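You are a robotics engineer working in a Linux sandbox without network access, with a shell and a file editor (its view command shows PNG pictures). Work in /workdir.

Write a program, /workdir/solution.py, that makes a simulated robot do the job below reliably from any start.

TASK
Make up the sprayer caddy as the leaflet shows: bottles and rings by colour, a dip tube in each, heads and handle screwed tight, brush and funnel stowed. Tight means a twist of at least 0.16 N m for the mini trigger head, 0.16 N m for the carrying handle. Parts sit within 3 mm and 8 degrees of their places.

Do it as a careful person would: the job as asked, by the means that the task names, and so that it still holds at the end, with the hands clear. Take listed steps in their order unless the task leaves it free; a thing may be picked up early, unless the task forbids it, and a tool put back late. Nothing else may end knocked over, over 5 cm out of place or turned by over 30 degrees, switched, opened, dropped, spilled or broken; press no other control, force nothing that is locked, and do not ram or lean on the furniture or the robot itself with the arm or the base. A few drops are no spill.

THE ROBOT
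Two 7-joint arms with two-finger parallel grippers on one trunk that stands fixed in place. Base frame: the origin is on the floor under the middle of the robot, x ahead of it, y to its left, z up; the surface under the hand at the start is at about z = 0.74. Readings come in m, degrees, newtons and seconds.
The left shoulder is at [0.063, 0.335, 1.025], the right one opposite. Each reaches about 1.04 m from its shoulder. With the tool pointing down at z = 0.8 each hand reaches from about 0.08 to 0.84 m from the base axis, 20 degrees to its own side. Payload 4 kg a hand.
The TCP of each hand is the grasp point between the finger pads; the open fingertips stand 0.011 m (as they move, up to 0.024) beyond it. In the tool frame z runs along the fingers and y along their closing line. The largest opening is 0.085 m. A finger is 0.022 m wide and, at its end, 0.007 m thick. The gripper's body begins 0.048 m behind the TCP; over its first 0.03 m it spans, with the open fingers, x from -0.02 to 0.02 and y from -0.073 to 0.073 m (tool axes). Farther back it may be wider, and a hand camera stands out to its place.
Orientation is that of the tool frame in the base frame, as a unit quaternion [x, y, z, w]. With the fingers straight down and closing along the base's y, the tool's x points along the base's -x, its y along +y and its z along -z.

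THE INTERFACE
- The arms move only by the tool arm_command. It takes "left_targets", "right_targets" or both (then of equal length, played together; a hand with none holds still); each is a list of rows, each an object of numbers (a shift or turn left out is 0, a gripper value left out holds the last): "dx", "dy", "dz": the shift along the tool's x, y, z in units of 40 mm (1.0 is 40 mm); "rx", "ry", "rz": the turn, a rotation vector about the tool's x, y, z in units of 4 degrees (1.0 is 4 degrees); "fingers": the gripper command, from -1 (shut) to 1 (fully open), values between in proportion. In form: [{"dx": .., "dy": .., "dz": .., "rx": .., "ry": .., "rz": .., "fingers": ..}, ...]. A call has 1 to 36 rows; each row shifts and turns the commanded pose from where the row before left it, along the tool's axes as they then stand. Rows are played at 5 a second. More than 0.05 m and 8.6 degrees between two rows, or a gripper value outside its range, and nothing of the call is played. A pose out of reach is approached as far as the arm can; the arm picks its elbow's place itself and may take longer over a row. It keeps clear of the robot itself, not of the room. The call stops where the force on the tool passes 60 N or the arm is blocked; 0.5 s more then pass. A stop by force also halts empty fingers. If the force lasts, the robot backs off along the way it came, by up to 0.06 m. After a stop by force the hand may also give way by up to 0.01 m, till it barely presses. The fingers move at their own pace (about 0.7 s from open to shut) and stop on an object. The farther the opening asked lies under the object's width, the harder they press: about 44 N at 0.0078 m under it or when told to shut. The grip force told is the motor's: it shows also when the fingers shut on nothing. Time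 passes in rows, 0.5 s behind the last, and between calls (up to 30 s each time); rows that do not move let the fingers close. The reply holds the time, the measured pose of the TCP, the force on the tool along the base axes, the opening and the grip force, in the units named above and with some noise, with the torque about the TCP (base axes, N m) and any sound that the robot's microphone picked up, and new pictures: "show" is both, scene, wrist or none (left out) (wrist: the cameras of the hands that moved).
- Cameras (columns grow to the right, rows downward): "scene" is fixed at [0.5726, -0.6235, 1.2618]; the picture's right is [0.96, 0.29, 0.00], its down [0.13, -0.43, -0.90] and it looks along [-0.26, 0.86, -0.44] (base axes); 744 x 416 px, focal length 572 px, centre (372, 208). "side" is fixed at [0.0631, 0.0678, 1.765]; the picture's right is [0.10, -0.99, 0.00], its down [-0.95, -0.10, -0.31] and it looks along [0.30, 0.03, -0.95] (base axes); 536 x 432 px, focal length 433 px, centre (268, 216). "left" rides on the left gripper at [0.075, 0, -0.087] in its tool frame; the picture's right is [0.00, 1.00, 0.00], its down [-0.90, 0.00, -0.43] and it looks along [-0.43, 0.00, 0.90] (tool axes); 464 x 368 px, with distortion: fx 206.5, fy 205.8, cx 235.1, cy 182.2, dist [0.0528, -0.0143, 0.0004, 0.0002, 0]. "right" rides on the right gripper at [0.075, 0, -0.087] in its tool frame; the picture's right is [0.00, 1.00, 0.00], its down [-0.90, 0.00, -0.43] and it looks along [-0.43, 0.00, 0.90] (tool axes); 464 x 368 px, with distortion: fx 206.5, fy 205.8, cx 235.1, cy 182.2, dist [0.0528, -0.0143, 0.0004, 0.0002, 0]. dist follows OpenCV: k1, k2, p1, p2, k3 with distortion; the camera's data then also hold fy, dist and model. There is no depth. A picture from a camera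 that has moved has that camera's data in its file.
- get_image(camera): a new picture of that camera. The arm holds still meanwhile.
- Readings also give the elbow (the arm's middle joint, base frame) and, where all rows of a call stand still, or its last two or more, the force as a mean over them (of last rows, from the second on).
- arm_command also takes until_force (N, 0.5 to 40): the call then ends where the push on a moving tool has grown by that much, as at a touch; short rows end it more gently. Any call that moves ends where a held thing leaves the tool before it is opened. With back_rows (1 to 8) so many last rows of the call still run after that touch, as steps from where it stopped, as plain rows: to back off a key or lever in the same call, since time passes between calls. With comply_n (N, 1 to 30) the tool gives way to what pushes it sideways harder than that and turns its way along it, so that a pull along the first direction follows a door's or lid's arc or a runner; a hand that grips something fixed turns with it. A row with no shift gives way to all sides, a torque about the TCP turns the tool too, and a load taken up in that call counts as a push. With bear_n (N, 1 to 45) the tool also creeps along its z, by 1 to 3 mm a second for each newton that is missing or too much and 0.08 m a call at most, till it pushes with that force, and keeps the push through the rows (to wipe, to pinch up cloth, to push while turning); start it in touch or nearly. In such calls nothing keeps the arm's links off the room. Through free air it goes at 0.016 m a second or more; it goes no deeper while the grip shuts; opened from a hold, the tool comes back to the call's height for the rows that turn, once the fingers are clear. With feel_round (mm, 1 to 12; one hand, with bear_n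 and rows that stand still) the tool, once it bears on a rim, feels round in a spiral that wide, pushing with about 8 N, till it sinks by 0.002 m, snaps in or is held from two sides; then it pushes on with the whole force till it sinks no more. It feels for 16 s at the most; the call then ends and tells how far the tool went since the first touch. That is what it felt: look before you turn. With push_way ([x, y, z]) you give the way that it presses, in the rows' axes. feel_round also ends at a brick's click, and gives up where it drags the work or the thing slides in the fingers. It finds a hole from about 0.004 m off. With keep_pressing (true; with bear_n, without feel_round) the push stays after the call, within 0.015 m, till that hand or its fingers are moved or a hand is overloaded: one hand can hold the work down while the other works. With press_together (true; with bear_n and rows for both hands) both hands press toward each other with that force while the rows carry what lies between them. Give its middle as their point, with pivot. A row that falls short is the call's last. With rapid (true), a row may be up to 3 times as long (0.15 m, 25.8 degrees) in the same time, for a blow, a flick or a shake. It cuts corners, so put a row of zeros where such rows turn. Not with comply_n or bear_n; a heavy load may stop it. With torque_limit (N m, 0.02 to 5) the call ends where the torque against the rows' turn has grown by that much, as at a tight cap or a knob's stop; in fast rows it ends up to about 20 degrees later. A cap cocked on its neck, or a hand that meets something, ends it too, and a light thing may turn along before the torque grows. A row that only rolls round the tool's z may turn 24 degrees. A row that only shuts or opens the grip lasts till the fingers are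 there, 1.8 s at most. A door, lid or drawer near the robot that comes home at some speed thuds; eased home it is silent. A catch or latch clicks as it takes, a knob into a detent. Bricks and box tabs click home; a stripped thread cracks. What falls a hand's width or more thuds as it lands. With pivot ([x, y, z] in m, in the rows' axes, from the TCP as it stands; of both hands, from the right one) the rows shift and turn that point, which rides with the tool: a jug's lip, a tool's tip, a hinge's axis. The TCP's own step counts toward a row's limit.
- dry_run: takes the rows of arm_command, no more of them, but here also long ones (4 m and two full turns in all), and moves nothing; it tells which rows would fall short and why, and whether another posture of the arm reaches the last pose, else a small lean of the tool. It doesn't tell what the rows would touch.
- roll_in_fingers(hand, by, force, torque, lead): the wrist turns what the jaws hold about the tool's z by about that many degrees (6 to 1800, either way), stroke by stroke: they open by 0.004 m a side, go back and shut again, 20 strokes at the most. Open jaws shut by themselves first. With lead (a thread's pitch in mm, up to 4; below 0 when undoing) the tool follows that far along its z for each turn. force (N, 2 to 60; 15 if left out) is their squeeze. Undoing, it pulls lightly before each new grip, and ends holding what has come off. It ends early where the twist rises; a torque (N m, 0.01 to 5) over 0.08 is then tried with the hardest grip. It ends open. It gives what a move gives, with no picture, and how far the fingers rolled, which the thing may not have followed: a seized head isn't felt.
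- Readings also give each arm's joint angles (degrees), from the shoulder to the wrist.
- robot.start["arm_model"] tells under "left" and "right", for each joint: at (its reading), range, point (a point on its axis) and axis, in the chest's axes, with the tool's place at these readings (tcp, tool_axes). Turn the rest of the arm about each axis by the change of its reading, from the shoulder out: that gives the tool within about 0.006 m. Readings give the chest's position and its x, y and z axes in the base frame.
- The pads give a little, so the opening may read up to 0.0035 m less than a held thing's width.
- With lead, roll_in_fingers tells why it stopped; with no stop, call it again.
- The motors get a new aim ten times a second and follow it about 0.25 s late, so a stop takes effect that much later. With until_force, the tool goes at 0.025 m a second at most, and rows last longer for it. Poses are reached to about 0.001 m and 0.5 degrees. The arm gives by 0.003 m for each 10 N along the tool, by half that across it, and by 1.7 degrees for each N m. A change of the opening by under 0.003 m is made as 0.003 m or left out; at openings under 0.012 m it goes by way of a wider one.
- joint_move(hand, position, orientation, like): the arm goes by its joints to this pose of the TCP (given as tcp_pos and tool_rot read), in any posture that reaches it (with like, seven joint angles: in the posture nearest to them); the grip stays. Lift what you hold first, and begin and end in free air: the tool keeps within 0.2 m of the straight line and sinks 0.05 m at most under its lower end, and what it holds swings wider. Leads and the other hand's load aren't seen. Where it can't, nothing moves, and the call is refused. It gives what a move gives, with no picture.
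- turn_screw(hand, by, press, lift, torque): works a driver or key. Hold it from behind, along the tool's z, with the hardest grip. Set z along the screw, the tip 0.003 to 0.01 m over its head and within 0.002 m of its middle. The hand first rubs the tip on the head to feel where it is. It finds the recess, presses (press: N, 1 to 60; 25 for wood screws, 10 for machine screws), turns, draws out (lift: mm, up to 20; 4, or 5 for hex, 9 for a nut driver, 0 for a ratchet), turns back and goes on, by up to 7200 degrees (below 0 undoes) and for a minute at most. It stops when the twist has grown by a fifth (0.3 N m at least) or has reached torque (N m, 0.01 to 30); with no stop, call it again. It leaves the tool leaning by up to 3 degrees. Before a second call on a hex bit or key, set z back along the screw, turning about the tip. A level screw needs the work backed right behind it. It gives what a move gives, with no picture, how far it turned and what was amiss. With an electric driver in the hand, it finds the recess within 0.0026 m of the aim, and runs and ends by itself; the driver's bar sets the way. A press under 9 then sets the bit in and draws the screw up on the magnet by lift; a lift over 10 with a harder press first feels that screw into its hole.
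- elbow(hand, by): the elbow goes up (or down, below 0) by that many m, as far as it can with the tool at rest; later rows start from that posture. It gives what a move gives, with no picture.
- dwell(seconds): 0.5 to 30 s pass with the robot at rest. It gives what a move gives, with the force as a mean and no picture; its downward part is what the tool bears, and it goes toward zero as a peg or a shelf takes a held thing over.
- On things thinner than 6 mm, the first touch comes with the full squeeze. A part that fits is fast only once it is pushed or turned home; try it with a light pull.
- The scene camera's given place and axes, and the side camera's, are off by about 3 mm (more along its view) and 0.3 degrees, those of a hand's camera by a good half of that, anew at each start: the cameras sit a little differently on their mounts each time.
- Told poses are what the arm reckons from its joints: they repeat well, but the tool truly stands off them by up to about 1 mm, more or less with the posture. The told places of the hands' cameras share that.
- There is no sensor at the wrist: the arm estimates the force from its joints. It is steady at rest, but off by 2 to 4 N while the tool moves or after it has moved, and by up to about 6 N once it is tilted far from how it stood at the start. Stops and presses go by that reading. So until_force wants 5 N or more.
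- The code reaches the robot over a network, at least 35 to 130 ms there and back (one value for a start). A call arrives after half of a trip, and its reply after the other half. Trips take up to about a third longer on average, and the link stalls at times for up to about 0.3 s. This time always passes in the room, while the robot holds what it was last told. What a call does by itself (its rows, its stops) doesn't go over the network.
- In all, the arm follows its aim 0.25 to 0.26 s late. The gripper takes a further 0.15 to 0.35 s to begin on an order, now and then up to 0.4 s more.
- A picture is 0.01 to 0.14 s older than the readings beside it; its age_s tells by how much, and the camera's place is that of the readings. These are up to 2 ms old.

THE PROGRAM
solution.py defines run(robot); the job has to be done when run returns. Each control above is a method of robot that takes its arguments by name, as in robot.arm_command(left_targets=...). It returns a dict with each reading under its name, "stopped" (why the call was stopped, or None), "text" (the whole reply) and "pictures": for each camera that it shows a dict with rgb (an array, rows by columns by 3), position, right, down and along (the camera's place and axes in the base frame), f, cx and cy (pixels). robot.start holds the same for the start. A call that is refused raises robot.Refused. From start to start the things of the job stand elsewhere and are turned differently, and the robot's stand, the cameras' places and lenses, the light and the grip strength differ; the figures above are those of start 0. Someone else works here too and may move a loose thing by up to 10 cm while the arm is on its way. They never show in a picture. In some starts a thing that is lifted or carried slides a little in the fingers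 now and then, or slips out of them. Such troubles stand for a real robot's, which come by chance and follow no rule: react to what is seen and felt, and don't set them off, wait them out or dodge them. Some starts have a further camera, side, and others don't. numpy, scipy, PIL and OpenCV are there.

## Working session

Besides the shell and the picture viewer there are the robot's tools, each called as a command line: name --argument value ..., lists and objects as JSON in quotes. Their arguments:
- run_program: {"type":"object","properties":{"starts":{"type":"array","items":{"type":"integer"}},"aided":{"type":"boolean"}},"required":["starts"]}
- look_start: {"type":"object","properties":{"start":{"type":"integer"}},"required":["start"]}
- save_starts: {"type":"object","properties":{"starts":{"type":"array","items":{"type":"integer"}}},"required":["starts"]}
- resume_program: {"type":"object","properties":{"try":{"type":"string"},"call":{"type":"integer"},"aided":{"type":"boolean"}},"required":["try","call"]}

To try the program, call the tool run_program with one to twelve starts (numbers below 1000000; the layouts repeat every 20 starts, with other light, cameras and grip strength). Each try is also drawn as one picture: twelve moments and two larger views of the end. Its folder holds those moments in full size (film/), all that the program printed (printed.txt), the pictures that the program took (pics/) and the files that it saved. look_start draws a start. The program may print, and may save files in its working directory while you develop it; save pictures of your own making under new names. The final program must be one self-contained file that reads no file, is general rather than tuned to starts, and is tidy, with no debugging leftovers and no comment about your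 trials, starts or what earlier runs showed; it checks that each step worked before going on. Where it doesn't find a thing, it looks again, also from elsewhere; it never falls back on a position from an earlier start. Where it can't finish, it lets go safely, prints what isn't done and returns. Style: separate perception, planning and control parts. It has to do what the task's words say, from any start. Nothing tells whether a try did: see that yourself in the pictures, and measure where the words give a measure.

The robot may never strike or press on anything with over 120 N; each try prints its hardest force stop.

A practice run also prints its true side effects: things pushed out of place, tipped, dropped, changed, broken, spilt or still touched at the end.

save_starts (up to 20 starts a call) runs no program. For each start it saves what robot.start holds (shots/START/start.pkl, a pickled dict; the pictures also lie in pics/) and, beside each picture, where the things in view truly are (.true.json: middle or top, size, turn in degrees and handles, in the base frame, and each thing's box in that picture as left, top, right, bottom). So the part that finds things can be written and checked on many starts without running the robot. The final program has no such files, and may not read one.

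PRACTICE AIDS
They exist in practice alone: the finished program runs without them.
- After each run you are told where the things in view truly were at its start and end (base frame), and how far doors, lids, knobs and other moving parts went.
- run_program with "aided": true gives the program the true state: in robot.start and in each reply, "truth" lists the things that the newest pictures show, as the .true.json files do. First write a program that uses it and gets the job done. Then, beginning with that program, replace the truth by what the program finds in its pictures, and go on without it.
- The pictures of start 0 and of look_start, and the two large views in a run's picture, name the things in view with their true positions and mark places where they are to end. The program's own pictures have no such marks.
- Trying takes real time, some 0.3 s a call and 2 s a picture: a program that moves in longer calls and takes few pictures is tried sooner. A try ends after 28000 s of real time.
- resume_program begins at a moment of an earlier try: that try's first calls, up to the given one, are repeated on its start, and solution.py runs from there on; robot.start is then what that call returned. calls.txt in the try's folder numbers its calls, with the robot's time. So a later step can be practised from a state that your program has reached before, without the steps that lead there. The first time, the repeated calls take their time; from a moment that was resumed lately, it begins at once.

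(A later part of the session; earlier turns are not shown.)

```bash
cd /workdir && wc -l src/*.py && cat src/f3_skills.py
```

```text
   103 src/a_geometry.py
   180 src/b1_solids.py
   271 src/b2_parts.py
   290 src/c1_vision.py
   318 src/c2_find.py
   322 src/c3_scene.py
   103 src/d_arm.py
   207 src/e1_space.py
    91 src/e2_grasps.py
   299 src/e3_plan.py
   113 src/f1_body.py
   130 src/f2_moves.py
   412 src/f3_skills.py
   202 src/g_job.py
  3041 total
# ======================================================================================
# Control: taking, passing, fitting and tightening parts
# ======================================================================================

SQUEEZE = 0.008         # how far under a part's width the fingers are told to close
TOUCH = 7.0             # the push, in newtons, that counts as having arrived on something
HOLD_DOWN = 18.0        # the push that keeps the caddy from turning along with a tight thread
TIGHT = 0.35            # the twist, in N m, to which threads are tightened: what is asked, plus the readings' error
LAST_TURN = 65.0        # the last degrees of a thread, which are taken in small steps


class Moved(Exception):
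    """Something is not where it was when the step was planned."""


def aligned(place, seat, turns):
    """The seat, spun about its axis as near to a part's present pose as the part's symmetry allows."""
    R = swing(place[:3, 2], seat[:3, 2]) @ place[:3, :3]
    if turns:
        R = turn(Z, wrap(heading(seat[:3, 0]) - heading(R[:, 0]), 360 / turns)) @ R
    return pose(seat[:3, 3], R)


def tap_offsets(first_way, done, count):
    """Sideways shifts at which to try for a mouth: the aim itself, then on outward from where the last tries ended."""
    circles = ((0.8 * MM, 6), (1.55 * MM, 12), (2.3 * MM, 12))
    offsets = [radius * turn(Z, 360 * (k // 2) / n + 180 * (k % 2)) @ first_way for radius, n in circles for k in range(n)]
    first = done - done // count
    return [np.zeros(3)] + [offsets[(first + k) % len(offsets)] for k in range(count - 1)]


def is_tight(twists):
    """Whether the last twists, counted from that of free turning, show a tight thread in spite of their noise."""
    return sum(twists[-3:]) > 3 * TIGHT or sum(twists[-1:]) > TIGHT + 0.4


class Hands:
    """The skills. Each one checks its result and raises Trouble or Moved where it falls short."""

    def __init__(self, body, scene, pilot):
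        self.body, self.scene, self.pilot = body, scene, pilot
        self.grasp = None       # with which the part is held
        self.hold = None
        self.doubts = 0         # how often that hold has given reason to take the part anew
        self.target = None      # the stop that a hand is working at
        self.misses = []        # the tool poses at which it has failed, for the planner to avoid

    def planner(self, part, least_room=1.5 * MM):
        return Planner(self.body.arms, self.scene.things, self.scene.bench,
                       {hand: self.body.joints(hand) for hand in HANDS}, part, least_room, self.misses)

    def held(self, part):
        """The grasp as it is now, after what the pictures showed."""
        return Grasp(invert(part.pose), self.grasp.width, self.grasp.cost, self.grasp.final)

    def review(self, views, focus, reach=0.05):
        gone = self.scene.review(views, focus, reach) if views else []
        if gone:
            raise Moved(", ".join(thing.name for thing in gone))

    def close_on(self, hand, grasp):
        self.body.grip(hand, grasp.width - SQUEEZE)
        return self.body.holds(hand) and -5 * MM < self.body.opening(hand) - grasp.width < 3 * MM

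    def measure(self, part, view, across=None):
        if self.scene.measure_load(part, view, self.hold).support <= Hold.LEAST_SUPPORT:
            self.doubts += 1
            raise Trouble(f"the {part.name} is not in the hand as it should be")
        if across and self.scene.register(across):
            self.scene.cross_check(part, view, across, self.hold)
        if part.kind in ("ring", "handle") and self.grasp.final and self.tipped(part):
            self.doubts += 2
            raise Trouble(f"the {part.name} has tipped in the fingers")

    def tipped(self, part):
        return angle_between(self.grasp.tool[2, :3], part.pose[:3, 2]) > 8

    def grip_resting(self, part, stop, least_room):
        """Closes a hand on a resting part, and looks at it on the way; False if the fingers do not find it."""
        hand, spin, self.target = stop.hand, invert(part.pose) @ stop.place, stop

        def follow_part():
            planned, stop.place = stop.place, part.pose @ spin
            if (difference(part, planned, stop.place) > 0.02
                    or not self.planner(part, least_room - 1.2 * MM).complete(stop, stop.rise, [stop.way])):
                raise Moved(part.name)

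        self.pilot.park(OTHER[hand])
        self.body.grip(hand, stop.opening)
        views = self.pilot.overlook(hand, stop.backed_off, stop.tool[:3, 3])
        self.review(views, part.centre)
        for _ in range(3):
            follow_part()
            self.pilot.travel(hand, stop.backed_off)
            views = views[:1] + [self.pilot.look(hand)]
            self.review(views, part.centre)
            if difference(part, stop.place, part.pose) < 4 * MM:
                break
        follow_part()
        if abs(self.body.opening(hand) - stop.opening) > 2 * MM:
            self.body.grip(hand, stop.opening)
        self.pilot.creep(hand, stop.backed_off)
        self.body.move(hand, stop.tool, step=0.005, until_force=TOUCH)
        if gap(self.body.tool(hand), stop.tool) > 2.5 * MM or not self.close_on(hand, stop.grasp):
            self.let_go(hand, stop.opening)
            return False
        self.grasp = stop.grasp
        return True

    def take(self, part, stop, least_room):
        hand = stop.hand
        if not self.grip_resting(part, stop, least_room):
            raise Trouble(f"the {hand} hand did not get hold of the {part.name}")
        part.pose, part.hand = invert(self.body.tool(hand)) @ stop.place, hand
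        part.pose[1, 3] = invert(stop.grasp.tool)[1, 3]
        self.hold, self.doubts = Hold(part.pose, SURE if stop.place[2, 2] > 0.9999 else UNSURE), 0
        self.pilot.creep(hand, stop.lifted, stop.clear)
        self.measure(part, self.pilot.look(hand))

    def let_go(self, hand, opening, distance=BACK_OFF):
        self.body.grip(hand, opening)
        self.pilot.creep(hand, advanced(self.body.tool(hand), -distance))

    def hand_over(self, part, meeting):
        giver, taker, grasp = part.hand, meeting.taker, meeting.grasp
        self.doubts += 1
        self.misses.append(invert(self.grasp.tool) @ grasp.tool)        # until it has worked
        self.pilot.park(taker)
        self.pilot.travel(giver, meeting.place @ invert(part.pose))
        own = self.pilot.look(giver)
        self.scene.measure_load(part, own, self.hold)
        self.body.grip(taker, grasp.width + 0.014)
        tool = meeting.place @ grasp.tool
        afar = self.pilot.look_from(taker, [tool @ pose([-aside, 0, -back]) for aside in (0.06, 0.03, 0) for back in (0.07, 0.09)])
        views = [afar] if afar else []
        self.pilot.travel(taker, advanced(tool, -BACK_OFF))
        sighting = self.scene.measure_offered(part, views + [self.pilot.look(taker)], own)
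        self.pilot.check_load(giver)
        if not sighting.credible:
            raise Trouble(f"the {taker} hand does not see the {part.name} where it is held out")
        place = self.body.tool(giver) @ sighting.thing.pose
        tool = place @ grasp.tool
        self.pilot.creep(taker, advanced(tool, -BACK_OFF))
        self.pilot.creep(taker, tool)
        if not self.close_on(taker, grasp):
            self.let_go(taker, grasp.width + 0.014)
            raise Trouble(f"the {taker} hand did not get hold of the {part.name}")
        self.misses.pop()
        part.pose, part.hand = invert(grasp.tool), taker
        opening, self.grasp, self.hold, self.doubts = self.grasp.width + 0.014, grasp, Hold(part.pose, UNSURE), 0
        self.let_go(giver, opening, BACK_OFF + 0.02)
        self.pilot.park(giver)
        self.measure(part, self.pilot.look(taker))

    def set_down(self, part, stop):
        hand, self.target = stop.hand, stop
        self.pilot.park(OTHER[hand])
        self.review(self.pilot.overlook(hand, stop.clear, stop.place[:3, 3]), stop.place[:3, 3])
        self.pilot.travel(hand, stop.clear)
        self.scene.measure_load(part, self.pilot.look(hand), self.hold)
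        tool = stop.place @ invert(part.pose)
        self.pilot.creep(hand, shifted(tool, 8 * MM * Z))
        self.body.move(hand, shifted(tool, -5 * MM * Z), step=1.2 * MM, until_force=TOUCH)
        self.pilot.check_load(hand)
        part.pose, part.hand = stop.place, None
        self.let_go(hand, stop.opening)

    def put_away(self, part):
        """Leaves a held part on the table in a steady pose; failing that as it hangs, and failing that on what is under it."""
        self.doubts += 1
        hand, planner = part.hand, self.planner(part, 0.0)
        if self.doubts < 6:
            stop = cheapest(stop for stops in planner.set_downs([(hand, self.held(part))]) for stop in stops.values())
            if stop:
                return self.set_down(part, stop)
        tool = self.body.tool(hand)
        tool = shifted(tool, (TABLE - self.pilot.posture(hand).lowest(tool)) * Z)
        if self.doubts < 8:
            self.pilot.park(OTHER[hand])
            tools = [shifted(tool, (spot - carry(tool, part.centre)) * [1, 1, 0] + 0.03 * Z) for spot in planner.free_spots(10)]
            if not self.pilot.reach_any(hand, tools):
                self.pilot.rise(hand)
                raise Trouble(f"no place to leave the {part.name}")
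        drop = self.body.tool(hand)[2, 3] - tool[2, 3] + 0.01
        self.body.move(hand, shifted(self.body.tool(hand), -drop * Z), step=3 * MM, until_force=TOUCH)
        self.release(part)
        return self.let_go(hand, min(WIDEST, self.body.opening(hand) + 0.02))

    def release(self, part):
        """Notes that a part has left the hand for a place that is still to be found."""
        part.pose, part.hand = self.body.tool(part.hand) @ part.pose, None
        self.scene.lose(part)

    def line_up(self, part, slot, stop):
        """Brings the part to just over its slot's mouth; returns the tool pose at which it will be in."""
        hand, mouth = stop.hand, self.scene.seat(slot)[:3, 3] + slot.fit.depth * Z
        self.pilot.park(OTHER[hand])
        views = self.pilot.overlook(hand, stop.clear, mouth)
        self.review(views, self.scene.one("caddy").centre, 0)

        def aim():
            seat = shifted(self.scene.aim(slot, views), slot.fit.slide * Z)
            stop.place = aligned(stop.place, seat, slot.turns)
            stop.grasp = self.held(part)

        aim()
        self.pilot.travel(hand, stop.clear)
        self.pilot.creep(hand, shifted(stop.lifted, 2 * MM * Z))
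        for _ in range(3):
            views.append(self.pilot.look(hand))
            before = stop.tool
            self.review(views, self.scene.one("caddy").centre, 0)
            showing = [view for view in views if self.scene.shows_end(part, view)]
            self.measure(part, (showing or views)[-1], self.body.look("scene"))
            aim()
            if gap(before, stop.tool) < 2.5 * MM and turn_between(before, stop.tool) < 2:
                break
            self.pilot.creep(hand, stop.lifted)

    def press_in(self, part, slot, stop):
        """Lowers the part into its slot, tapping round the mouth where it does not go in at once; False if it never does."""
        hand, fit = stop.hand, slot.fit
        height = fit.depth - fit.slide + 3 * MM
        beyond = 0 if fit.slide else -8 * MM if fit.thread else -3 * MM
        for offset in tap_offsets(unit(stop.tool[:3, 0] * [1, 1, 0]), self.hold.taps, fit.taps):
            levels = [height]
            while levels[-1] > beyond:
                slow = levels[-1] > height - 8 * MM or levels[-1] < 9 * MM
                levels.append(max(beyond, levels[-1] - (1.3 * MM if slow else 4 * MM)))
            poses = [shifted(stop.tool, offset + level * Z) for level in levels]
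            self.body.move(hand, poses[0], until_force=GUARD)
            if gap(self.body.tool(hand), poses[0]) > 5 * MM or turn_between(self.body.tool(hand), poses[0]) > 3:
                return False
            self.body.play(hand, poses, until_force=TOUCH)
            self.pilot.check_load(hand)
            height = self.body.tool(hand)[2, 3] - stop.tool[2, 3]
            if height < fit.slack:
                return height > -6 * MM
            self.hold.taps += 1
            height += 2 * MM
            self.body.move(hand, shifted(self.body.tool(hand), 2 * MM * Z))
        return slot.kind == "head" and self.has_caught(slot, hand)

    def has_caught(self, slot, hand):
        """Tries a head that may only stand on the rim with a short pull. If the bottle comes along, both are set back."""
        low = self.body.tool(hand)
        self.pilot.creep(hand, shifted(low, 0.02 * Z))
        caught = self.scene.has_risen(slot, self.pilot.look(hand), 0.02)
        if caught:
            self.body.move(hand, shifted(low, -5 * MM * Z), step=1.3 * MM, until_force=TOUCH)
        return caught

    def start_thread(self, slot, hand, axis_point):
        """Gives a head its first turn. It is safe to let go of if that draws it down, or if it stands a pull."""
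        self.body.play(hand, [], still=8, bear_n=HOLD_DOWN)
        height = self.body.tool(hand)[2, 3]
        self.wind(slot, hand, axis_point, self.free_turn(hand, axis_point, -1, 250), 7.5, bear_n=12, torque_limit=0.35)
        sunk = height - self.body.tool(hand)[2, 3]
        self.body.relax(hand)
        return sunk > 1.3 * MM or self.has_caught(slot, hand)

    def sits_square(self, part, stop):
        """Whether a part that has met its slot's rim has kept its pose in the fingers."""
        self.scene.measure_load(part, self.pilot.look(stop.hand), self.hold)
        self.doubts += self.tipped(part)
        return not self.tipped(part)

    def fit(self, part, slot, stop):
        hand, taps, self.target = stop.hand, self.hold.taps, stop
        slot.wound, slot.tried = 0.0, True
        self.line_up(part, slot, stop)
        is_in = self.press_in(part, slot, stop)
        axis_point = carry(self.body.tool(hand), part.pose[:3, 3])
        if is_in and slot.kind == "head":
            is_in = self.start_thread(slot, hand, axis_point)
        elif is_in and slot.kind == "ring" and self.hold.taps > taps:
            is_in = self.sits_square(part, stop)
        if not is_in:
            self.doubts += 1
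            lifted = pose(stop.lifted[:3, 3], self.body.aims[hand][:3, :3])
            self.pilot.creep(hand, lifted, shifted(lifted, stop.way))
            raise Trouble(f"the {slot.name} does not go in")
        self.scene.put_in(slot, part, self.body.tool(hand) @ part.pose)
        self.finish(slot, stop, axis_point)

    def finish(self, slot, stop, axis_point):
        """Tightens the part if it has a thread, lets go of it and finds out whether it sits as it should."""
        hand = stop.hand
        try:
            if slot.fit.thread:
                self.tighten(slot, hand, axis_point)
            elif slot.fit.hardly_shows:
                self.feel_for(slot, stop)
            slot.done = True
        finally:
            self.body.relax(hand)
            self.let_go(hand, stop.opening)
        views = [self.pilot.look(hand)]
        if slot.fit.thread:
            self.scene.follow_caddy(slot, views, axis_point)
        self.review(views, self.scene.one("caddy").centre, 0)
        if not slot.fit.hardly_shows and not self.scene.inspect(slot, views):
            self.make_sure_of(slot)

    def feel_for(self, slot, stop):
        """Opens the fingers and closes them again: a part that is in its slot is still between them."""
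        self.body.relax(stop.hand)
        self.body.grip(stop.hand, stop.opening)
        if not self.close_on(stop.hand, stop.grasp):
            self.scene.vacate(slot, for_sure=True)
            raise Trouble(f"the {slot.name} is not in its place")

    def make_sure_of(self, slot):
        """Looks at the slot's part from several sides, and gives it up for lost if it is not where it belongs.

        A part that has run down the whole of its thread and has got tight there is sure to be in its place.
        """
        views = self.pilot.scan_round(slot.part.centre, max(0.95, slot.part.centre[2] + 0.12))
        self.review(views, self.scene.one("caddy").centre, 0)
        is_home = slot.done and slot.fit.thread and slot.to_go < LAST_TURN
        if not self.scene.inspect(slot, views) and not is_home:
            self.scene.vacate(slot)
            raise Trouble(f"the {slot.name} does not sit as it should")

    def go_on(self, slot):
        """Sees to a part that is in its slot unfinished: one that has dropped in, or has been left loose on its thread."""
        if not slot.fit.hardly_shows:
            self.make_sure_of(slot)
        if slot.fit.thread or slot.fit.hardly_shows:
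            self.take_up_again(slot)
        slot.done = True

    def take_up_again(self, slot):
        part = slot.part
        planner = self.planner(part)
        nodes, rise = [node for node in planner.nodes if node[1].final], slot.fit.depth + slot.fit.thread + HOVER
        stop = cheapest(planner.stops(nodes, [part.pose], rise).values())
        if not stop:
            raise Trouble(f"no way to get hold of the {slot.name}")
        if not self.grip_resting(part, stop, 1.5 * MM):
            if slot.fit.hardly_shows:
                self.scene.vacate(slot, for_sure=True)
            raise Trouble(f"the {stop.hand} hand did not get hold of the {slot.name}")
        self.finish(slot, stop, stop.place[:3, 3])

    def free_turn(self, hand, axis_point, way, most):
        """How far the hand can turn about an upright axis: anticlockwise from above (way 1) or clockwise (way -1)."""
        arm, space, tool = self.body.arms[hand], self.pilot.space(hand), self.body.tool(hand)
        q, free = self.body.joints(hand), 0
        while free < most:
            postures = arm.follow(q, [turned(tool, Z, way * (free + more), axis_point) for more in (5, 10)])
            if (postures is None or arm.margin(postures[-1]) < min(0, arm.margin(q))
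                    or space.elbow_room(postures[-1:])[0] < min(0.012, space.elbow_room(q[None])[0])):
                break
            q, free = postures[-1], free + 10
        return min(free, most)

    def wind(self, slot, hand, axis_point, degrees, step, **options):
        """Turns the hand clockwise along the slot's thread."""
        aim, before = self.body.aims[hand], heading(self.body.tool(hand)[:3, 0])
        angles = np.linspace(0, degrees, 1 + int(np.ceil(degrees / step)))[1:]
        poses = [shifted(turned(aim, Z, -angle, axis_point), -slot.fit.thread * angle / slot.fit.winding * Z) for angle in angles]
        self.body.play(hand, poses, still=2, **options)
        angle = (before - heading(self.body.tool(hand)[:3, 0]) + 10) % 360 - 10
        slot.wound += angle
        slot.spin -= angle

    def regrip(self, hand, axis_point):
        """Opens wide, stands upright, goes back by half a turn if there is room for that, and grips again."""
        tool = self.body.tool(hand)
        tool = pose([*axis_point[:2], tool[2, 3]], swing(tool[:3, 2], -Z) @ tool[:3, :3])
        self.body.relax(hand)
        self.body.grip(hand, WIDEST)
        self.body.move(hand, tool)
        if self.free_turn(hand, axis_point, 1, 180) == 180:
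            if not self.body.play(hand, [turned(tool, Z, angle, axis_point) for angle in np.linspace(0, 180, 25)[1:]]):
                raise Trouble(f"the {hand} hand met something while it turned back")
        elif self.free_turn(hand, axis_point, -1, 40) < 40:
            raise Trouble(f"the {hand} hand has no room to turn")
        if not self.close_on(hand, self.grasp):
            raise Trouble(f"the {hand} hand lost its grip")

    def tighten(self, slot, hand, axis_point):
        """Screws the slot's part down until the twist stays well over that of its free turning.

        It runs down in long strokes. The last of the way goes in small steps, while the hand holds the caddy down.
        A twist that comes before the thread's end counts only if it also pries the fingers open.
        """
        self.body.rest(hand)
        idle, twists, width, wary_until = [0.0, self.body.twist(hand)], [], self.body.opening(hand), 0.0
        pried_open = False
        while not (is_tight(twists) and (pried_open or slot.to_go < LAST_TURN)):
            free = self.free_turn(hand, axis_point, -1, 250)
            if slot.to_go < -800:
                raise Trouble(f"the {slot.name} does not get tight")
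            if free < 20:
                self.regrip(hand, axis_point)
                twists, width = [], self.body.opening(hand)
            elif slot.to_go > LAST_TURN and slot.wound >= wary_until:
                stroke = min(free, slot.to_go - LAST_TURN + 5, 250 if slot.wound else 40)
                self.wind(slot, hand, axis_point, stroke, 7.5, bear_n=12, torque_limit=0.35)
                if self.body.readings["stopped"]:
                    wary_until = slot.wound + 60
                else:
                    idle, twists, width = idle + [self.body.twist(hand)], [], self.body.opening(hand)
            else:
                if self.body.push(hand) < HOLD_DOWN - 7:
                    self.body.play(hand, [], still=4, bear_n=HOLD_DOWN)
                near = sum(twists[-1:]) > TIGHT / 2 or -50 < wrap(slot.to_go) < 15
                self.wind(slot, hand, axis_point, 4 if near else 10, 4, bear_n=HOLD_DOWN)
                pried_open = self.body.opening(hand) > width + 0.15 * MM
                twists.append(self.body.twist(hand) - np.median(idle[-5:]) + 0.1 * pried_open)
```

```bash
cd /workdir && cat src/g_job.py && cat dev/h.py && cat dev/cfg.py && cat dev/mk.py && cat dev/sum.sh
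```

```text
# ======================================================================================
# The job
# ======================================================================================

class Job:
    """Fills the caddy's slots in the leaflet's order."""

    PATIENCE = 8        # failures after which a slot is given up

    def __init__(self, robot):
        self.body = Body(robot)
        self.scene = Scene(Bench(self.nearest_wall()))
        self.pilot = Pilot(self.body, self.scene)
        self.hands = Hands(self.body, self.scene, self.pilot)
        self.slot = None        # the one that is being worked on
        self.sought = []        # lost things that have been looked for

    def nearest_wall(self):
        """The wall on the left can be no nearer than the left arm stands at the start."""
        hand = carry(self.body.tool("left"), whole_hand(WIDEST).corners)[:, 1].max()
        arm = self.body.arms["left"].balls(self.body.joints("left"))[0][:, 1].max() + Arm.GIRTH
        return max(hand, arm, self.body.arms["left"].shoulder[1] + 0.12) + 5 * MM

    def wanted(self, kind, colour):
        """How many things of a kind and colour the job needs but has not found."""
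        needed = sum((slot.kind, slot.colour) == (kind, colour) and not slot.part for slot in self.scene.slots)
        return (needed if kind in FITS else 1) - len(self.scene.loose(kind, colour))

    def find_all(self, views, kind, colour=None, **where):
        """Searches the views for what is wanted of a kind; if they fall short, returns the best false trail."""
        while self.wanted(kind, colour) > 0:
            sighting = self.scene.find(views, kind, colour, **where)
            if not sighting.credible:
                return sighting
        return None

    def survey(self):
        scene = self.scene
        fixed = [self.body.view(camera, picture) for camera, picture in self.body.robot.start["pictures"].items()
                 if camera not in HANDS]
        views = self.pilot.scan_table()
        for hand in HANDS:
            own = [view for view in views if view.hand == hand]
            error = self.body.calibrate(hand, sorted(own, key=lambda view: view.pose[2, 2])[:2])
            for view in own:
                view.pose = view.pose @ error
        scene.bench = Bench(find_wall(views) or scene.bench.wall, find_edge(views))
        scene.things = scene.others(scene.one("unseen"))
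        self.find_all(views, "caddy")
        self.find_all(views + fixed, "leaflet", area=np.array([[0.65, -0.15], [1.0, 0.45]]))
        for kind in ("rack", "board"):
            self.find_all(views, kind)
        for kind, colour in itertools.product(("bottle", "ring"), POCKETS):
            self.find_all(views + fixed * (kind == "bottle"), kind, colour)
        for kind in ("handle", "tube", "brush"):
            self.find_all(views, kind)
        board = scene.one("board")
        views = [view for view in views if view.hand == "right"]
        if board:
            along = board.pose[:3, 0] * np.sign(board.pose[0, 0])
            stations = (0.12, PITCHED), (0.06, FACING), (-0.06, FACING), (-0.17, FACING)
            views += self.pilot.scan("right", [(*(board.centre + offset * along)[:2], 0.9, lean) for offset, lean in stations])
        self.find_all(views, "funnel")
        if board:
            self.find_all(views, "head", area=np.clip(board.centre[:2] + [[-0.28, -0.14], [0.28, 0.14]], *scene.area()))

    def hunt(self, kind, colour):
        """Looks for what is missing: round where it was last, all over the table, and closely at what looked most like it."""
        scene = self.scene

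        def look_round(point, reach, fallen):
            views, area = self.pilot.scan_round(point), scene.area(point, reach)
            if self.find_all(views, kind, colour, area=area) and fallen:
                self.find_all(views, kind, colour, area=scene.area(point, 0.1), fallen=True)

        for old in [thing for thing in scene.last_seen if (thing.kind, thing.colour) == (kind, colour)]:
            if self.wanted(kind, colour) > 0:
                look_round(old.centre, 0.16, kind in FITS)
        if self.wanted(kind, colour) > 0:
            views = self.pilot.scan_table()
            trails = [self.find_all(views, kind, colour, area=area) for area in [scene.area(), *scene.tiles()]]
            trails = sorted((trail for trail in trails if trail and trail.in_sight), key=lambda trail: -trail.quality)
            for place in distinct(trails[0].thing, [trail.thing.pose for trail in trails], 0.1, 2) if trails else ():
                if self.wanted(kind, colour) > 0:
                    look_round(carry(place, trails[0].thing.shape.centre), 0.08, kind in FITS)
        if self.wanted(kind, colour) <= 0:
            scene.last_seen = [thing for thing in scene.last_seen if (thing.kind, thing.colour) != (kind, colour)]

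    def catch_up(self):
        """Looks for what has gone from its place, so that the hands can keep clear of it."""
        while news := [thing for thing in self.scene.last_seen if thing not in self.sought]:
            self.sought += [thing for thing in news if thing.name == news[0].name]
            self.hunt(news[0].kind, news[0].colour)
        if not self.scene.one("caddy"):
            self.hunt("caddy", None)
        if not self.scene.one("caddy"):
            raise Trouble("the caddy is nowhere to be seen")

    def choose(self, slots):
        """The slot, part and plan to go on with, and the least room that the plan leaves."""
        for least_room, detours in ((1.5 * MM, False), (1.5 * MM, True), (0.3 * MM, True), (-1 * MM, True)):
            best = Plan(), None, None
            for slot in slots if slots[0].colour else slots[:1]:
                for part in self.scene.loose(slot.kind, slot.colour):
                    plan = self.hands.planner(part, least_room).plan(slot, self.scene.seat(slot), detours=detours)
                    best = min(best, (plan, slot, part), key=lambda option: option[0].cost)
                    if best[0].cost < (2.3 if part.pose[2, 2] < 0.9 else 0.8):
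                        return *best, least_room
            if best[0].start:
                return *best, least_room
        for part in self.scene.loose(slots[0].kind, slots[0].colour):       # it may have been mistaken: look for it anew
            self.scene.lose(part)
        raise Trouble(f"no way to take and fit the {slots[0].name}")

    def carry_on(self, slot, part):
        """Takes a held part one step nearer to its slot. One that is held badly is put down, to be taken anew."""
        for least_room in (1.5 * MM, 0.0) if self.hands.doubts < 2 else ():
            step = self.hands.planner(part, least_room).plan(slot, self.scene.seat(slot), self.hands.held(part)).step
            if isinstance(step, Meeting):
                return self.hands.hand_over(part, step)
            if step:
                return self.hands.fit(part, slot, step) if step.in_slot else self.hands.set_down(part, step)
        slot.failures += 0.5
        return self.hands.put_away(part)

    def advance(self, slots):
        """One step towards filling one of the slots, which are all of a kind."""
        part = self.scene.load("left") or self.scene.load("right")
        if not part:
            slots = sorted(slots, key=lambda slot: (not slot.part, slot.failures))
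            self.slot = slots[0]
        self.catch_up()
        if part:
            return self.carry_on(self.slot, part)
        if self.slot.part:
            return self.hands.go_on(self.slot)
        if not self.scene.loose(self.slot.kind, self.slot.colour):
            self.hunt(self.slot.kind, self.slot.colour)
            self.slot.failures += 2 * (not self.scene.loose(self.slot.kind, self.slot.colour))
        plan, self.slot, part, least_room = self.choose(slots)
        return self.hands.take(part, plan.start, least_room)

    def recover(self):
        """Sorts out what the hands hold after a step that failed, and looks whether things still stand as they did."""
        target, self.hands.target = self.hands.target, None
        for hand in HANDS:
            self.body.rest(hand)
            if self.scene.load(hand) and not self.body.holds(hand):
                self.hands.release(self.scene.load(hand))
                target = None
            elif self.body.holds(hand) and not self.scene.load(hand):
                self.hands.let_go(hand, min(WIDEST, self.body.opening(hand) + 0.014))
        if target:
            self.hands.misses.append(target.tool)
            self.hands.doubts += 0.5
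            if not self.scene.load(target.hand):
                self.scene.review(self.pilot.scan_round(target.tool[:3, 3]), target.tool[:3, 3], 0.1)

    def attempt(self, step, *arguments):
        """Runs a step and returns how much of a failure it was, from 0 to 1."""
        try:
            step(*arguments)
            return 0.0
        except Moved as moved:
            print(f"Not where it was: {moved}.")
            return 0.5
        except Exception as trouble:
            print(f"Trouble: {trouble}.")
            if step != self.recover:
                self.attempt(self.recover)
            return 1.0

    def open_slots(self, kind):
        """The slots of a kind that are still worth a try and have all that goes under them."""
        slots = self.scene.slots
        return [slot for k, slot in enumerate(slots) if slot.kind == kind and not slot.done and slot.failures < self.PATIENCE
                and all(other.done for other in slots[:k] if slot.pocket and other.pocket == slot.pocket)]

    def empty_hands(self):
        for hand, _ in itertools.product(HANDS, range(10)):
            if self.scene.load(hand):
                self.attempt(self.hands.put_away, self.scene.load(hand))

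    def run(self):
        if self.attempt(self.survey):
            self.attempt(self.survey)
        for kind in FITS:
            while slots := self.open_slots(kind):
                failure = self.attempt(self.advance, slots)
                for slot in [self.slot] if self.slot in slots else slots:
                    slot.failures += failure
                if self.slot.failures >= self.PATIENCE:
                    self.empty_hands()
        for hand in HANDS:
            self.attempt(self.pilot.park, hand)
        undone = [slot.name for slot in self.scene.slots if not slot.done]
        print("Not done: " + ", ".join(undone) + "." if undone else "The caddy is made up.")


def run(robot):
    cv2.setNumThreads(1)
    Job(robot).run()
# ---- development harness ----
import sys,time,pickle,os,traceback,builtins,resource
np.set_printoptions(precision=4,suppress=True,linewidth=200,legacy='1.25')
D=dict(calls=0,pics=0,t=0,job=None,truth=[],n=0); LOG=open('log.txt','w',buffering=1); VIEWS=open('views.pkl','wb'); T0=time.time()
def log(*a): builtins.print(f"{D['t']:.0f}s c{D['calls']} u{time.process_time():.0f}",*a,file=LOG)
SHORT=[]
class Abort(BaseException): pass
def print(*a):
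    e=sys.exc_info()[1]
    if e and not isinstance(e,(Trouble,Moved)): log(traceback.format_exc()); SHORT.append(traceback.format_exc()[-500:])
    log('PRINT',*a); SHORT.append(f"{D['t']:.0f}s "+' '.join(map(str,a))[:150])
    if len(SHORT)>=globals().get('MAXT',99): raise Abort()
class Proxy:
    def __init__(s,r): s.r=r; s.start=r.start; s.Refused=r.Refused
    def __getattr__(s,n):
        def f(**k):
            try: r=getattr(s.r,n)(**k)
            except s.Refused as e: log('REFUSED',n,str(e)[:200]); raise
            finally: D['calls']+=1
            D['t']=r.get('time_s',D['t'])
            if r.get('truth'): t=r['truth']; D['truth']=t['things'] if isinstance(t,dict) else t
            if n=='get_image': D['pics']+=1
            else:
                h=k.get('hand') or ('left' if 'left_targets' in k else 'right'); rows=k.get(h+'_targets',[])
                extra=[l[:160] for l in r['text'].split('\n') if not l.startswith(('left_','right_','chest','time_s')) and not any(w in l for w in('joints allow','stops so far','hardest press of'))]
                log('   .',n[:5],h[0],len(rows),{a:b for a,b in k.items() if a in('until_force','bear_n','torque_limit')} or '',np.array(r[h+'_tcp_pos']),'F',r[h+'_force'],'Mz',r[h+'_torque'][2],'w',r[h+'_opening'],r[h+'_grasp_force'],'q',np.round(r[h+'_joint angles']).astype(int),*extra)
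            return r
        return f
def dump_things(): return [(t.kind,t.pose.copy(),t.colour,t.hand) for t in D['job'].scene.things]
def picture(tag,view,things,others):
    os.makedirs('ov',exist_ok=True); t=things[0]; c=carry(view.placed(t),t.shape.centre); u,d=view.project(c); r=max(28,min(200,1.5*t.shape.radius*view.focal[0]/max(d,.03))); k=300/(2*r)
    im=cv2.warpAffine(view.rgb,np.array([[k,0,150-k*u[0]],[0,k,150-k*u[1]]]),(300,300),flags=cv2.INTER_CUBIC)
    for t in things:
        for p in visible_edges(view,t,others,step=max(1.5,5/k))[1]: cv2.circle(im,tuple(np.round(((p-u)*k+150)*16).astype(int)),12,(255,0,255),-1,cv2.LINE_AA,4)
    D['n']+=1; cv2.putText(im,f"{D['n']} {tag}",(3,14),0,.45,(255,255,0),1); cv2.imwrite(f"ov/{D['n']:03d}.jpg",im[...,::-1]); return f"ov{D['n']}"
def wrap_method(cls,name,after=None,before=None):
    f=getattr(cls,name)
    def g(self,*a,**k):
        b=before(self,*a,**k) if before else None
        r=f(self,*a,**k)
        if after: after(self,r,b,*a,**k)
        return r
    setattr(cls,name,g)
def dp(A,B): return f"d{((B[:3,3]-A[:3,3])*1000).round(1)} r{np.degrees(rotation_vector(B[:3,:3]@A[:3,:3].T)).round(1)}"
def terr(thing,P):
    c=carry(P,thing.shape.centre); k=[t for t in D['truth'] if thing.kind in t['name'] and (not thing.colour or thing.colour in t['name'])]
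    k=min(k,key=lambda t:np.linalg.norm(np.array(t['centre'])-c),default=None)
    return '' if k is None or np.linalg.norm(k['centre']-c)>.05 else f"truth-est {((k['centre']-c)*1000).round(1)} tilt {k.get('tilt')}"
def sg(s): return f"m{s.match:.2f} s{s.support:.2f}"
def _view(self,r,b,camera,pic):
    r.index=D['pics']; pickle.dump((r.index,camera,{k:v for k,v in pic.items() if k!='rgb'},cv2.imencode('.png',r.rgb)[1],self.mounts.get(camera,np.eye(4)),r.tools,r.openings,r.table_colour,dump_things() if D['job'] else []),VIEWS); VIEWS.flush()
wrap_method(Body,'view',_view)
wrap_method(Body,'calibrate',lambda s,r,b,h,v:log('calib',h,(r[:3,3]*1000).round(2)))
_search=search
def search(views,known,thing,*a,**k):
    r=_search(views,known,thing,*a,**k); v=min(views,key=lambda v:np.linalg.norm(v.project(r.thing.centre)[0]-[232,150])+1e3*(v.hand is None))
    log('search',r.thing.name,sg(r),r.credible,r.edges,r.thing.centre,f'tilt {angle_between(r.thing.pose[:3,2],Z):.0f}',terr(r.thing,r.thing.pose),picture('find '+sg(r),v,[r.thing],known)); return r
_examine=examine
def examine(*a,**k): D['last']=r=_examine(*a,**k); return r
_judge=judge
def judge(*a):
    last=D['last']; r=_judge(*a); D['judged']=r
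    if r.thing.hand is None: D['last']=last; r.in_sight and r.support<.4 and log(' latest',r.thing.name,sg(r))
    return r
_polish=polish
def polish(*a,**k): D['last']=r=_polish(*a,**k); return r
wrap_method(Scene,'recheck',lambda s,r,b,t,v,near:log(' recheck',t.name,r,sg(D['last']),dp(b,t.pose),terr(t,t.pose),f'v{v[-1].index}',picture('re '+sg(D['last']),v[-1],[t],s.things) if (not r or t is D.get('target')) else ''),lambda s,t,v,near:t.pose.copy())
wrap_method(Scene,'measure_load',lambda s,r,b,t,v,h:log(' load',t.name,sg(r),dp(b[0],r.thing.pose),(t.pose[:3,3]*1000).round(1),terr(t,v.placed(t)),f'v{v.index}','SLID'*(h.pose is not b[0]),f'px{v.shift(t.at(b[1],t.hand),t):.1f}',picture('load '+sg(r),v,[r.thing],s.others(t))),lambda s,t,v,h:(h.pose,t.pose.copy()))
wrap_method(Scene,'measure_offered',lambda s,r,b,t,v,o:log(' offered',t.name,sg(r),dp(t.pose,r.thing.pose),f'v{v[-1].index}',picture('offer '+sg(r),v[-1],[r.thing],s.others(t))))
wrap_method(Scene,'aim',lambda s,r,b,slot,v:log(' aim',r[:3,3],dp(s.seat(slot),r),v and picture('aim',v[-1],[x.part for x in s.slots[::-1] if x.pocket==slot.pocket and x.part and slot.kind in ON_BOTTLE] or [s.one('caddy')],s.things)))
wrap_method(Scene,'inspect',lambda s,r,b,slot,v:log(' inspect',slot.name,r,sg(D['last']),dp(slot.part.pose,D['last'].thing.pose),terr(slot.part,slot.part.pose),f'v{v[-1].index}',picture('insp '+sg(D['last']),v[-1],[D['last'].thing],s.others(slot.part))))
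wrap_method(Hands,'put_away',None,lambda s,p:log('PUTAWAY',p.name))
wrap_method(Hands,'go_on',None,lambda s,slot:log('RETIGHTEN',slot.name))
def sd(st): return f"{st.hand} tilt {angle_between(st.tool[:3,2],-Z):.0f} w{st.grasp.width/MM:.0f} at {st.tool[:3,3]} cost {st.cost:.2f} open {st.opening:.3f} rise {st.rise:.3f}"
wrap_method(Hands,'take',None,lambda s,p,st,lr:(D.update(target=p),log('TAKE',p.name,sd(st),lr)))
wrap_method(Hands,'hand_over',None,lambda s,p,m:log('HANDOVER',p.name,m.taker,m.place[:3,3],f'{m.cost:.2f}'))
wrap_method(Hands,'set_down',None,lambda s,p,st:log('SETDOWN',p.name,sd(st)))
wrap_method(Hands,'fit',lambda s,r,b,p,slot,st:(log('DONE',slot.name),checkpoint()),lambda s,p,slot,st:log('FIT',slot.name,sd(st)))
wrap_method(Hands,'press_in',lambda s,r,b,p,slot,st:log(' in:',slot.kind,r,'calls',D['calls']-b,dp(st.tool,s.body.tool(st.hand)),'seat',st.place[:3,3]),lambda *a:D['calls'])
wrap_method(Hands,'tighten',lambda s,r,b,slot,*a:log(' tight',slot.kind,f'from {b:.0f} turned {slot.wound:.0f} spin {wrap(slot.spin):.0f}'),lambda s,slot,*a:slot.spin)
wrap_method(Hands,'wind',lambda s,r,b,slot,h,*a,**k:log(f'  wind {slot.wound:.1f} twist {s.body.twist(h)} w{s.body.opening(h)}'))
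wrap_method(Body,'track',None,lambda s,h,g,*a:log('    . off',((s.tool(h)[:3,3]-g[:3,3])*1000).round(1)) if gap(s.tool(h),g)>.0012 else 0)
wrap_method(Job,'hunt',lambda s,r,b,*a:log('HUNT',*a,s.wanted(*a)))
wrap_method(Hands,'has_caught',lambda s,r,b,*a:log(' CAUGHT',r))
wrap_method(Hands,'start_thread',lambda s,r,b,slot,h,a:log(' THREAD',r,f'sunk {(b-s.body.tool(h)[2,3])*1000:.1f} wound {slot.wound:.0f}'),lambda s,slot,h,a:s.body.tool(h)[2,3])
if globals().get('WITNESS'): wrap_method(Hands,'press_in',None,lambda s,p,slot,st:slot.kind in WITNESS and log(' witness',slot.kind,f"v{s.body.look('scene').index}"))
if globals().get('PULL'): wrap_method(Hands,'start_thread',lambda s,r,b,slot,h,a:r and slot.pocket in PULL and s.has_caught(slot,h))
wrap_method(Scene,'register',lambda s,r,b,v:log(' register',r,sg(D['last']),((v.pose[:3,3]-b[:3,3])*1000).round(1)),lambda s,v:v.pose.copy())
wrap_method(Scene,'cross_check',lambda s,r,b,t,o,a,h:log(' cross',t.name,t.pose is not b,sg(D['last']),D['last'].edges,dp(a.tools[t.hand]@b,a.tools[t.hand]@D['last'].thing.pose),f'v{o.index} v{a.index}',picture('cross '+sg(D['last']),a,[D['last'].thing],s.others(t))),lambda s,t,*a:t.pose)
def checkpoint():
    j=D['job']; sc=j.scene; os.makedirs('cp',exist_ok=True)
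    pickle.dump(dict(things=dump_things(),slots=[(sc.things.index(x.part) if x.part else None,x.spin,x.done) for x in sc.slots],wall=sc.bench.wall,edge=sc.bench.edge,mounts=j.body.mounts,colours=j.body.table_colours,start={k:v for k,v in D['start'].items() if k not in('pictures','truth')},calls=D['calls']),open(f"cp/{D['calls']}.pkl",'wb')); log('CHECKPOINT',D['calls'])
wrap_method(Job,'survey',lambda s,r,b:(log('SURVEYED wall',s.scene.bench,len(s.scene.things)),checkpoint()))
def run(robot):
    cv2.setNumThreads(1); p=Proxy(robot); D['start']=robot.start; cp=None
    log('cameras',list(robot.start['pictures']))
    if globals().get('NOSIDE'): robot.start['pictures'].pop('side',None)
    if RESUME:
        cp=pickle.load(open(f'/workdir/runs/{RESUME[0]}/cp/{RESUME[1]}.pkl','rb')); D['start']=p.start=cp['start']; D['calls']=cp['calls']
    try:
        D['job']=j=Job(p)
        if cp:
            j.body.readings=robot.start; j.body.aims={h:j.body.tool(h) for h in HANDS}; sc=j.scene; sc.bench=Bench(cp['wall'],cp.get('edge')); sc.things=[make(k,P,c) for k,P,c,h in cp['things']]; j.body.mounts=cp['mounts']; j.body.table_colours=cp['colours']; j.survey=lambda:None
            for x,(i,spin,done) in zip(sc.slots,cp['slots']): x.part=None if i is None else sc.things[i]; x.spin=spin; x.done=done; x.wound=x.fit.winding*done
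        if 'ONLY0' in globals(): globals()['ONLY']=ONLY0(j)
        for x in j.scene.slots:
            if not ONLY(x): x.failures=99
        if 'setup' in globals(): setup(j)
        j.run()
    except Abort: pass
    except Exception: log(traceback.format_exc()); SHORT.append(traceback.format_exc()[-900:])
    builtins.print('\n'.join(SHORT[-14:]),f"\nsim {D['t']:.0f} cpu {time.process_time():.0f} real {time.time()-T0:.0f} calls {D['calls']} mem {resource.getrusage(0).ru_maxrss//1024}")
RESUME=None; MAXT=30; ONLY=lambda x: True; NOSIDE=False
import sys,glob
parts=[open(f).read().strip('\n') for f in sorted(glob.glob('/workdir/src/*.py'))]+[open('/workdir/dev/'+f).read() for f in sys.argv[1:]]
open('/workdir/solution.py','w').write('\n\n\n'.join(parts)+'\n')
#!/bin/bash
# sum.sh RUN FROM TO [width]: main events between two sim times
awk -v a=${2:-0} -v b=${3:-99999} '{t=$1+0} t>=a && t<=b' /workdir/runs/$1/log.txt | grep -v '    \. ' | grep -v '   \. ' | grep -E "${5:-PRINT|TAKE|FIT|DONE| in:|HUNT|SETDOWN|HANDOVER|PUTAWAY|RETIGHT| load|inspect| tight|offered|search|False|Error|REFUSED}" | cut -c1-${4:-170}
```

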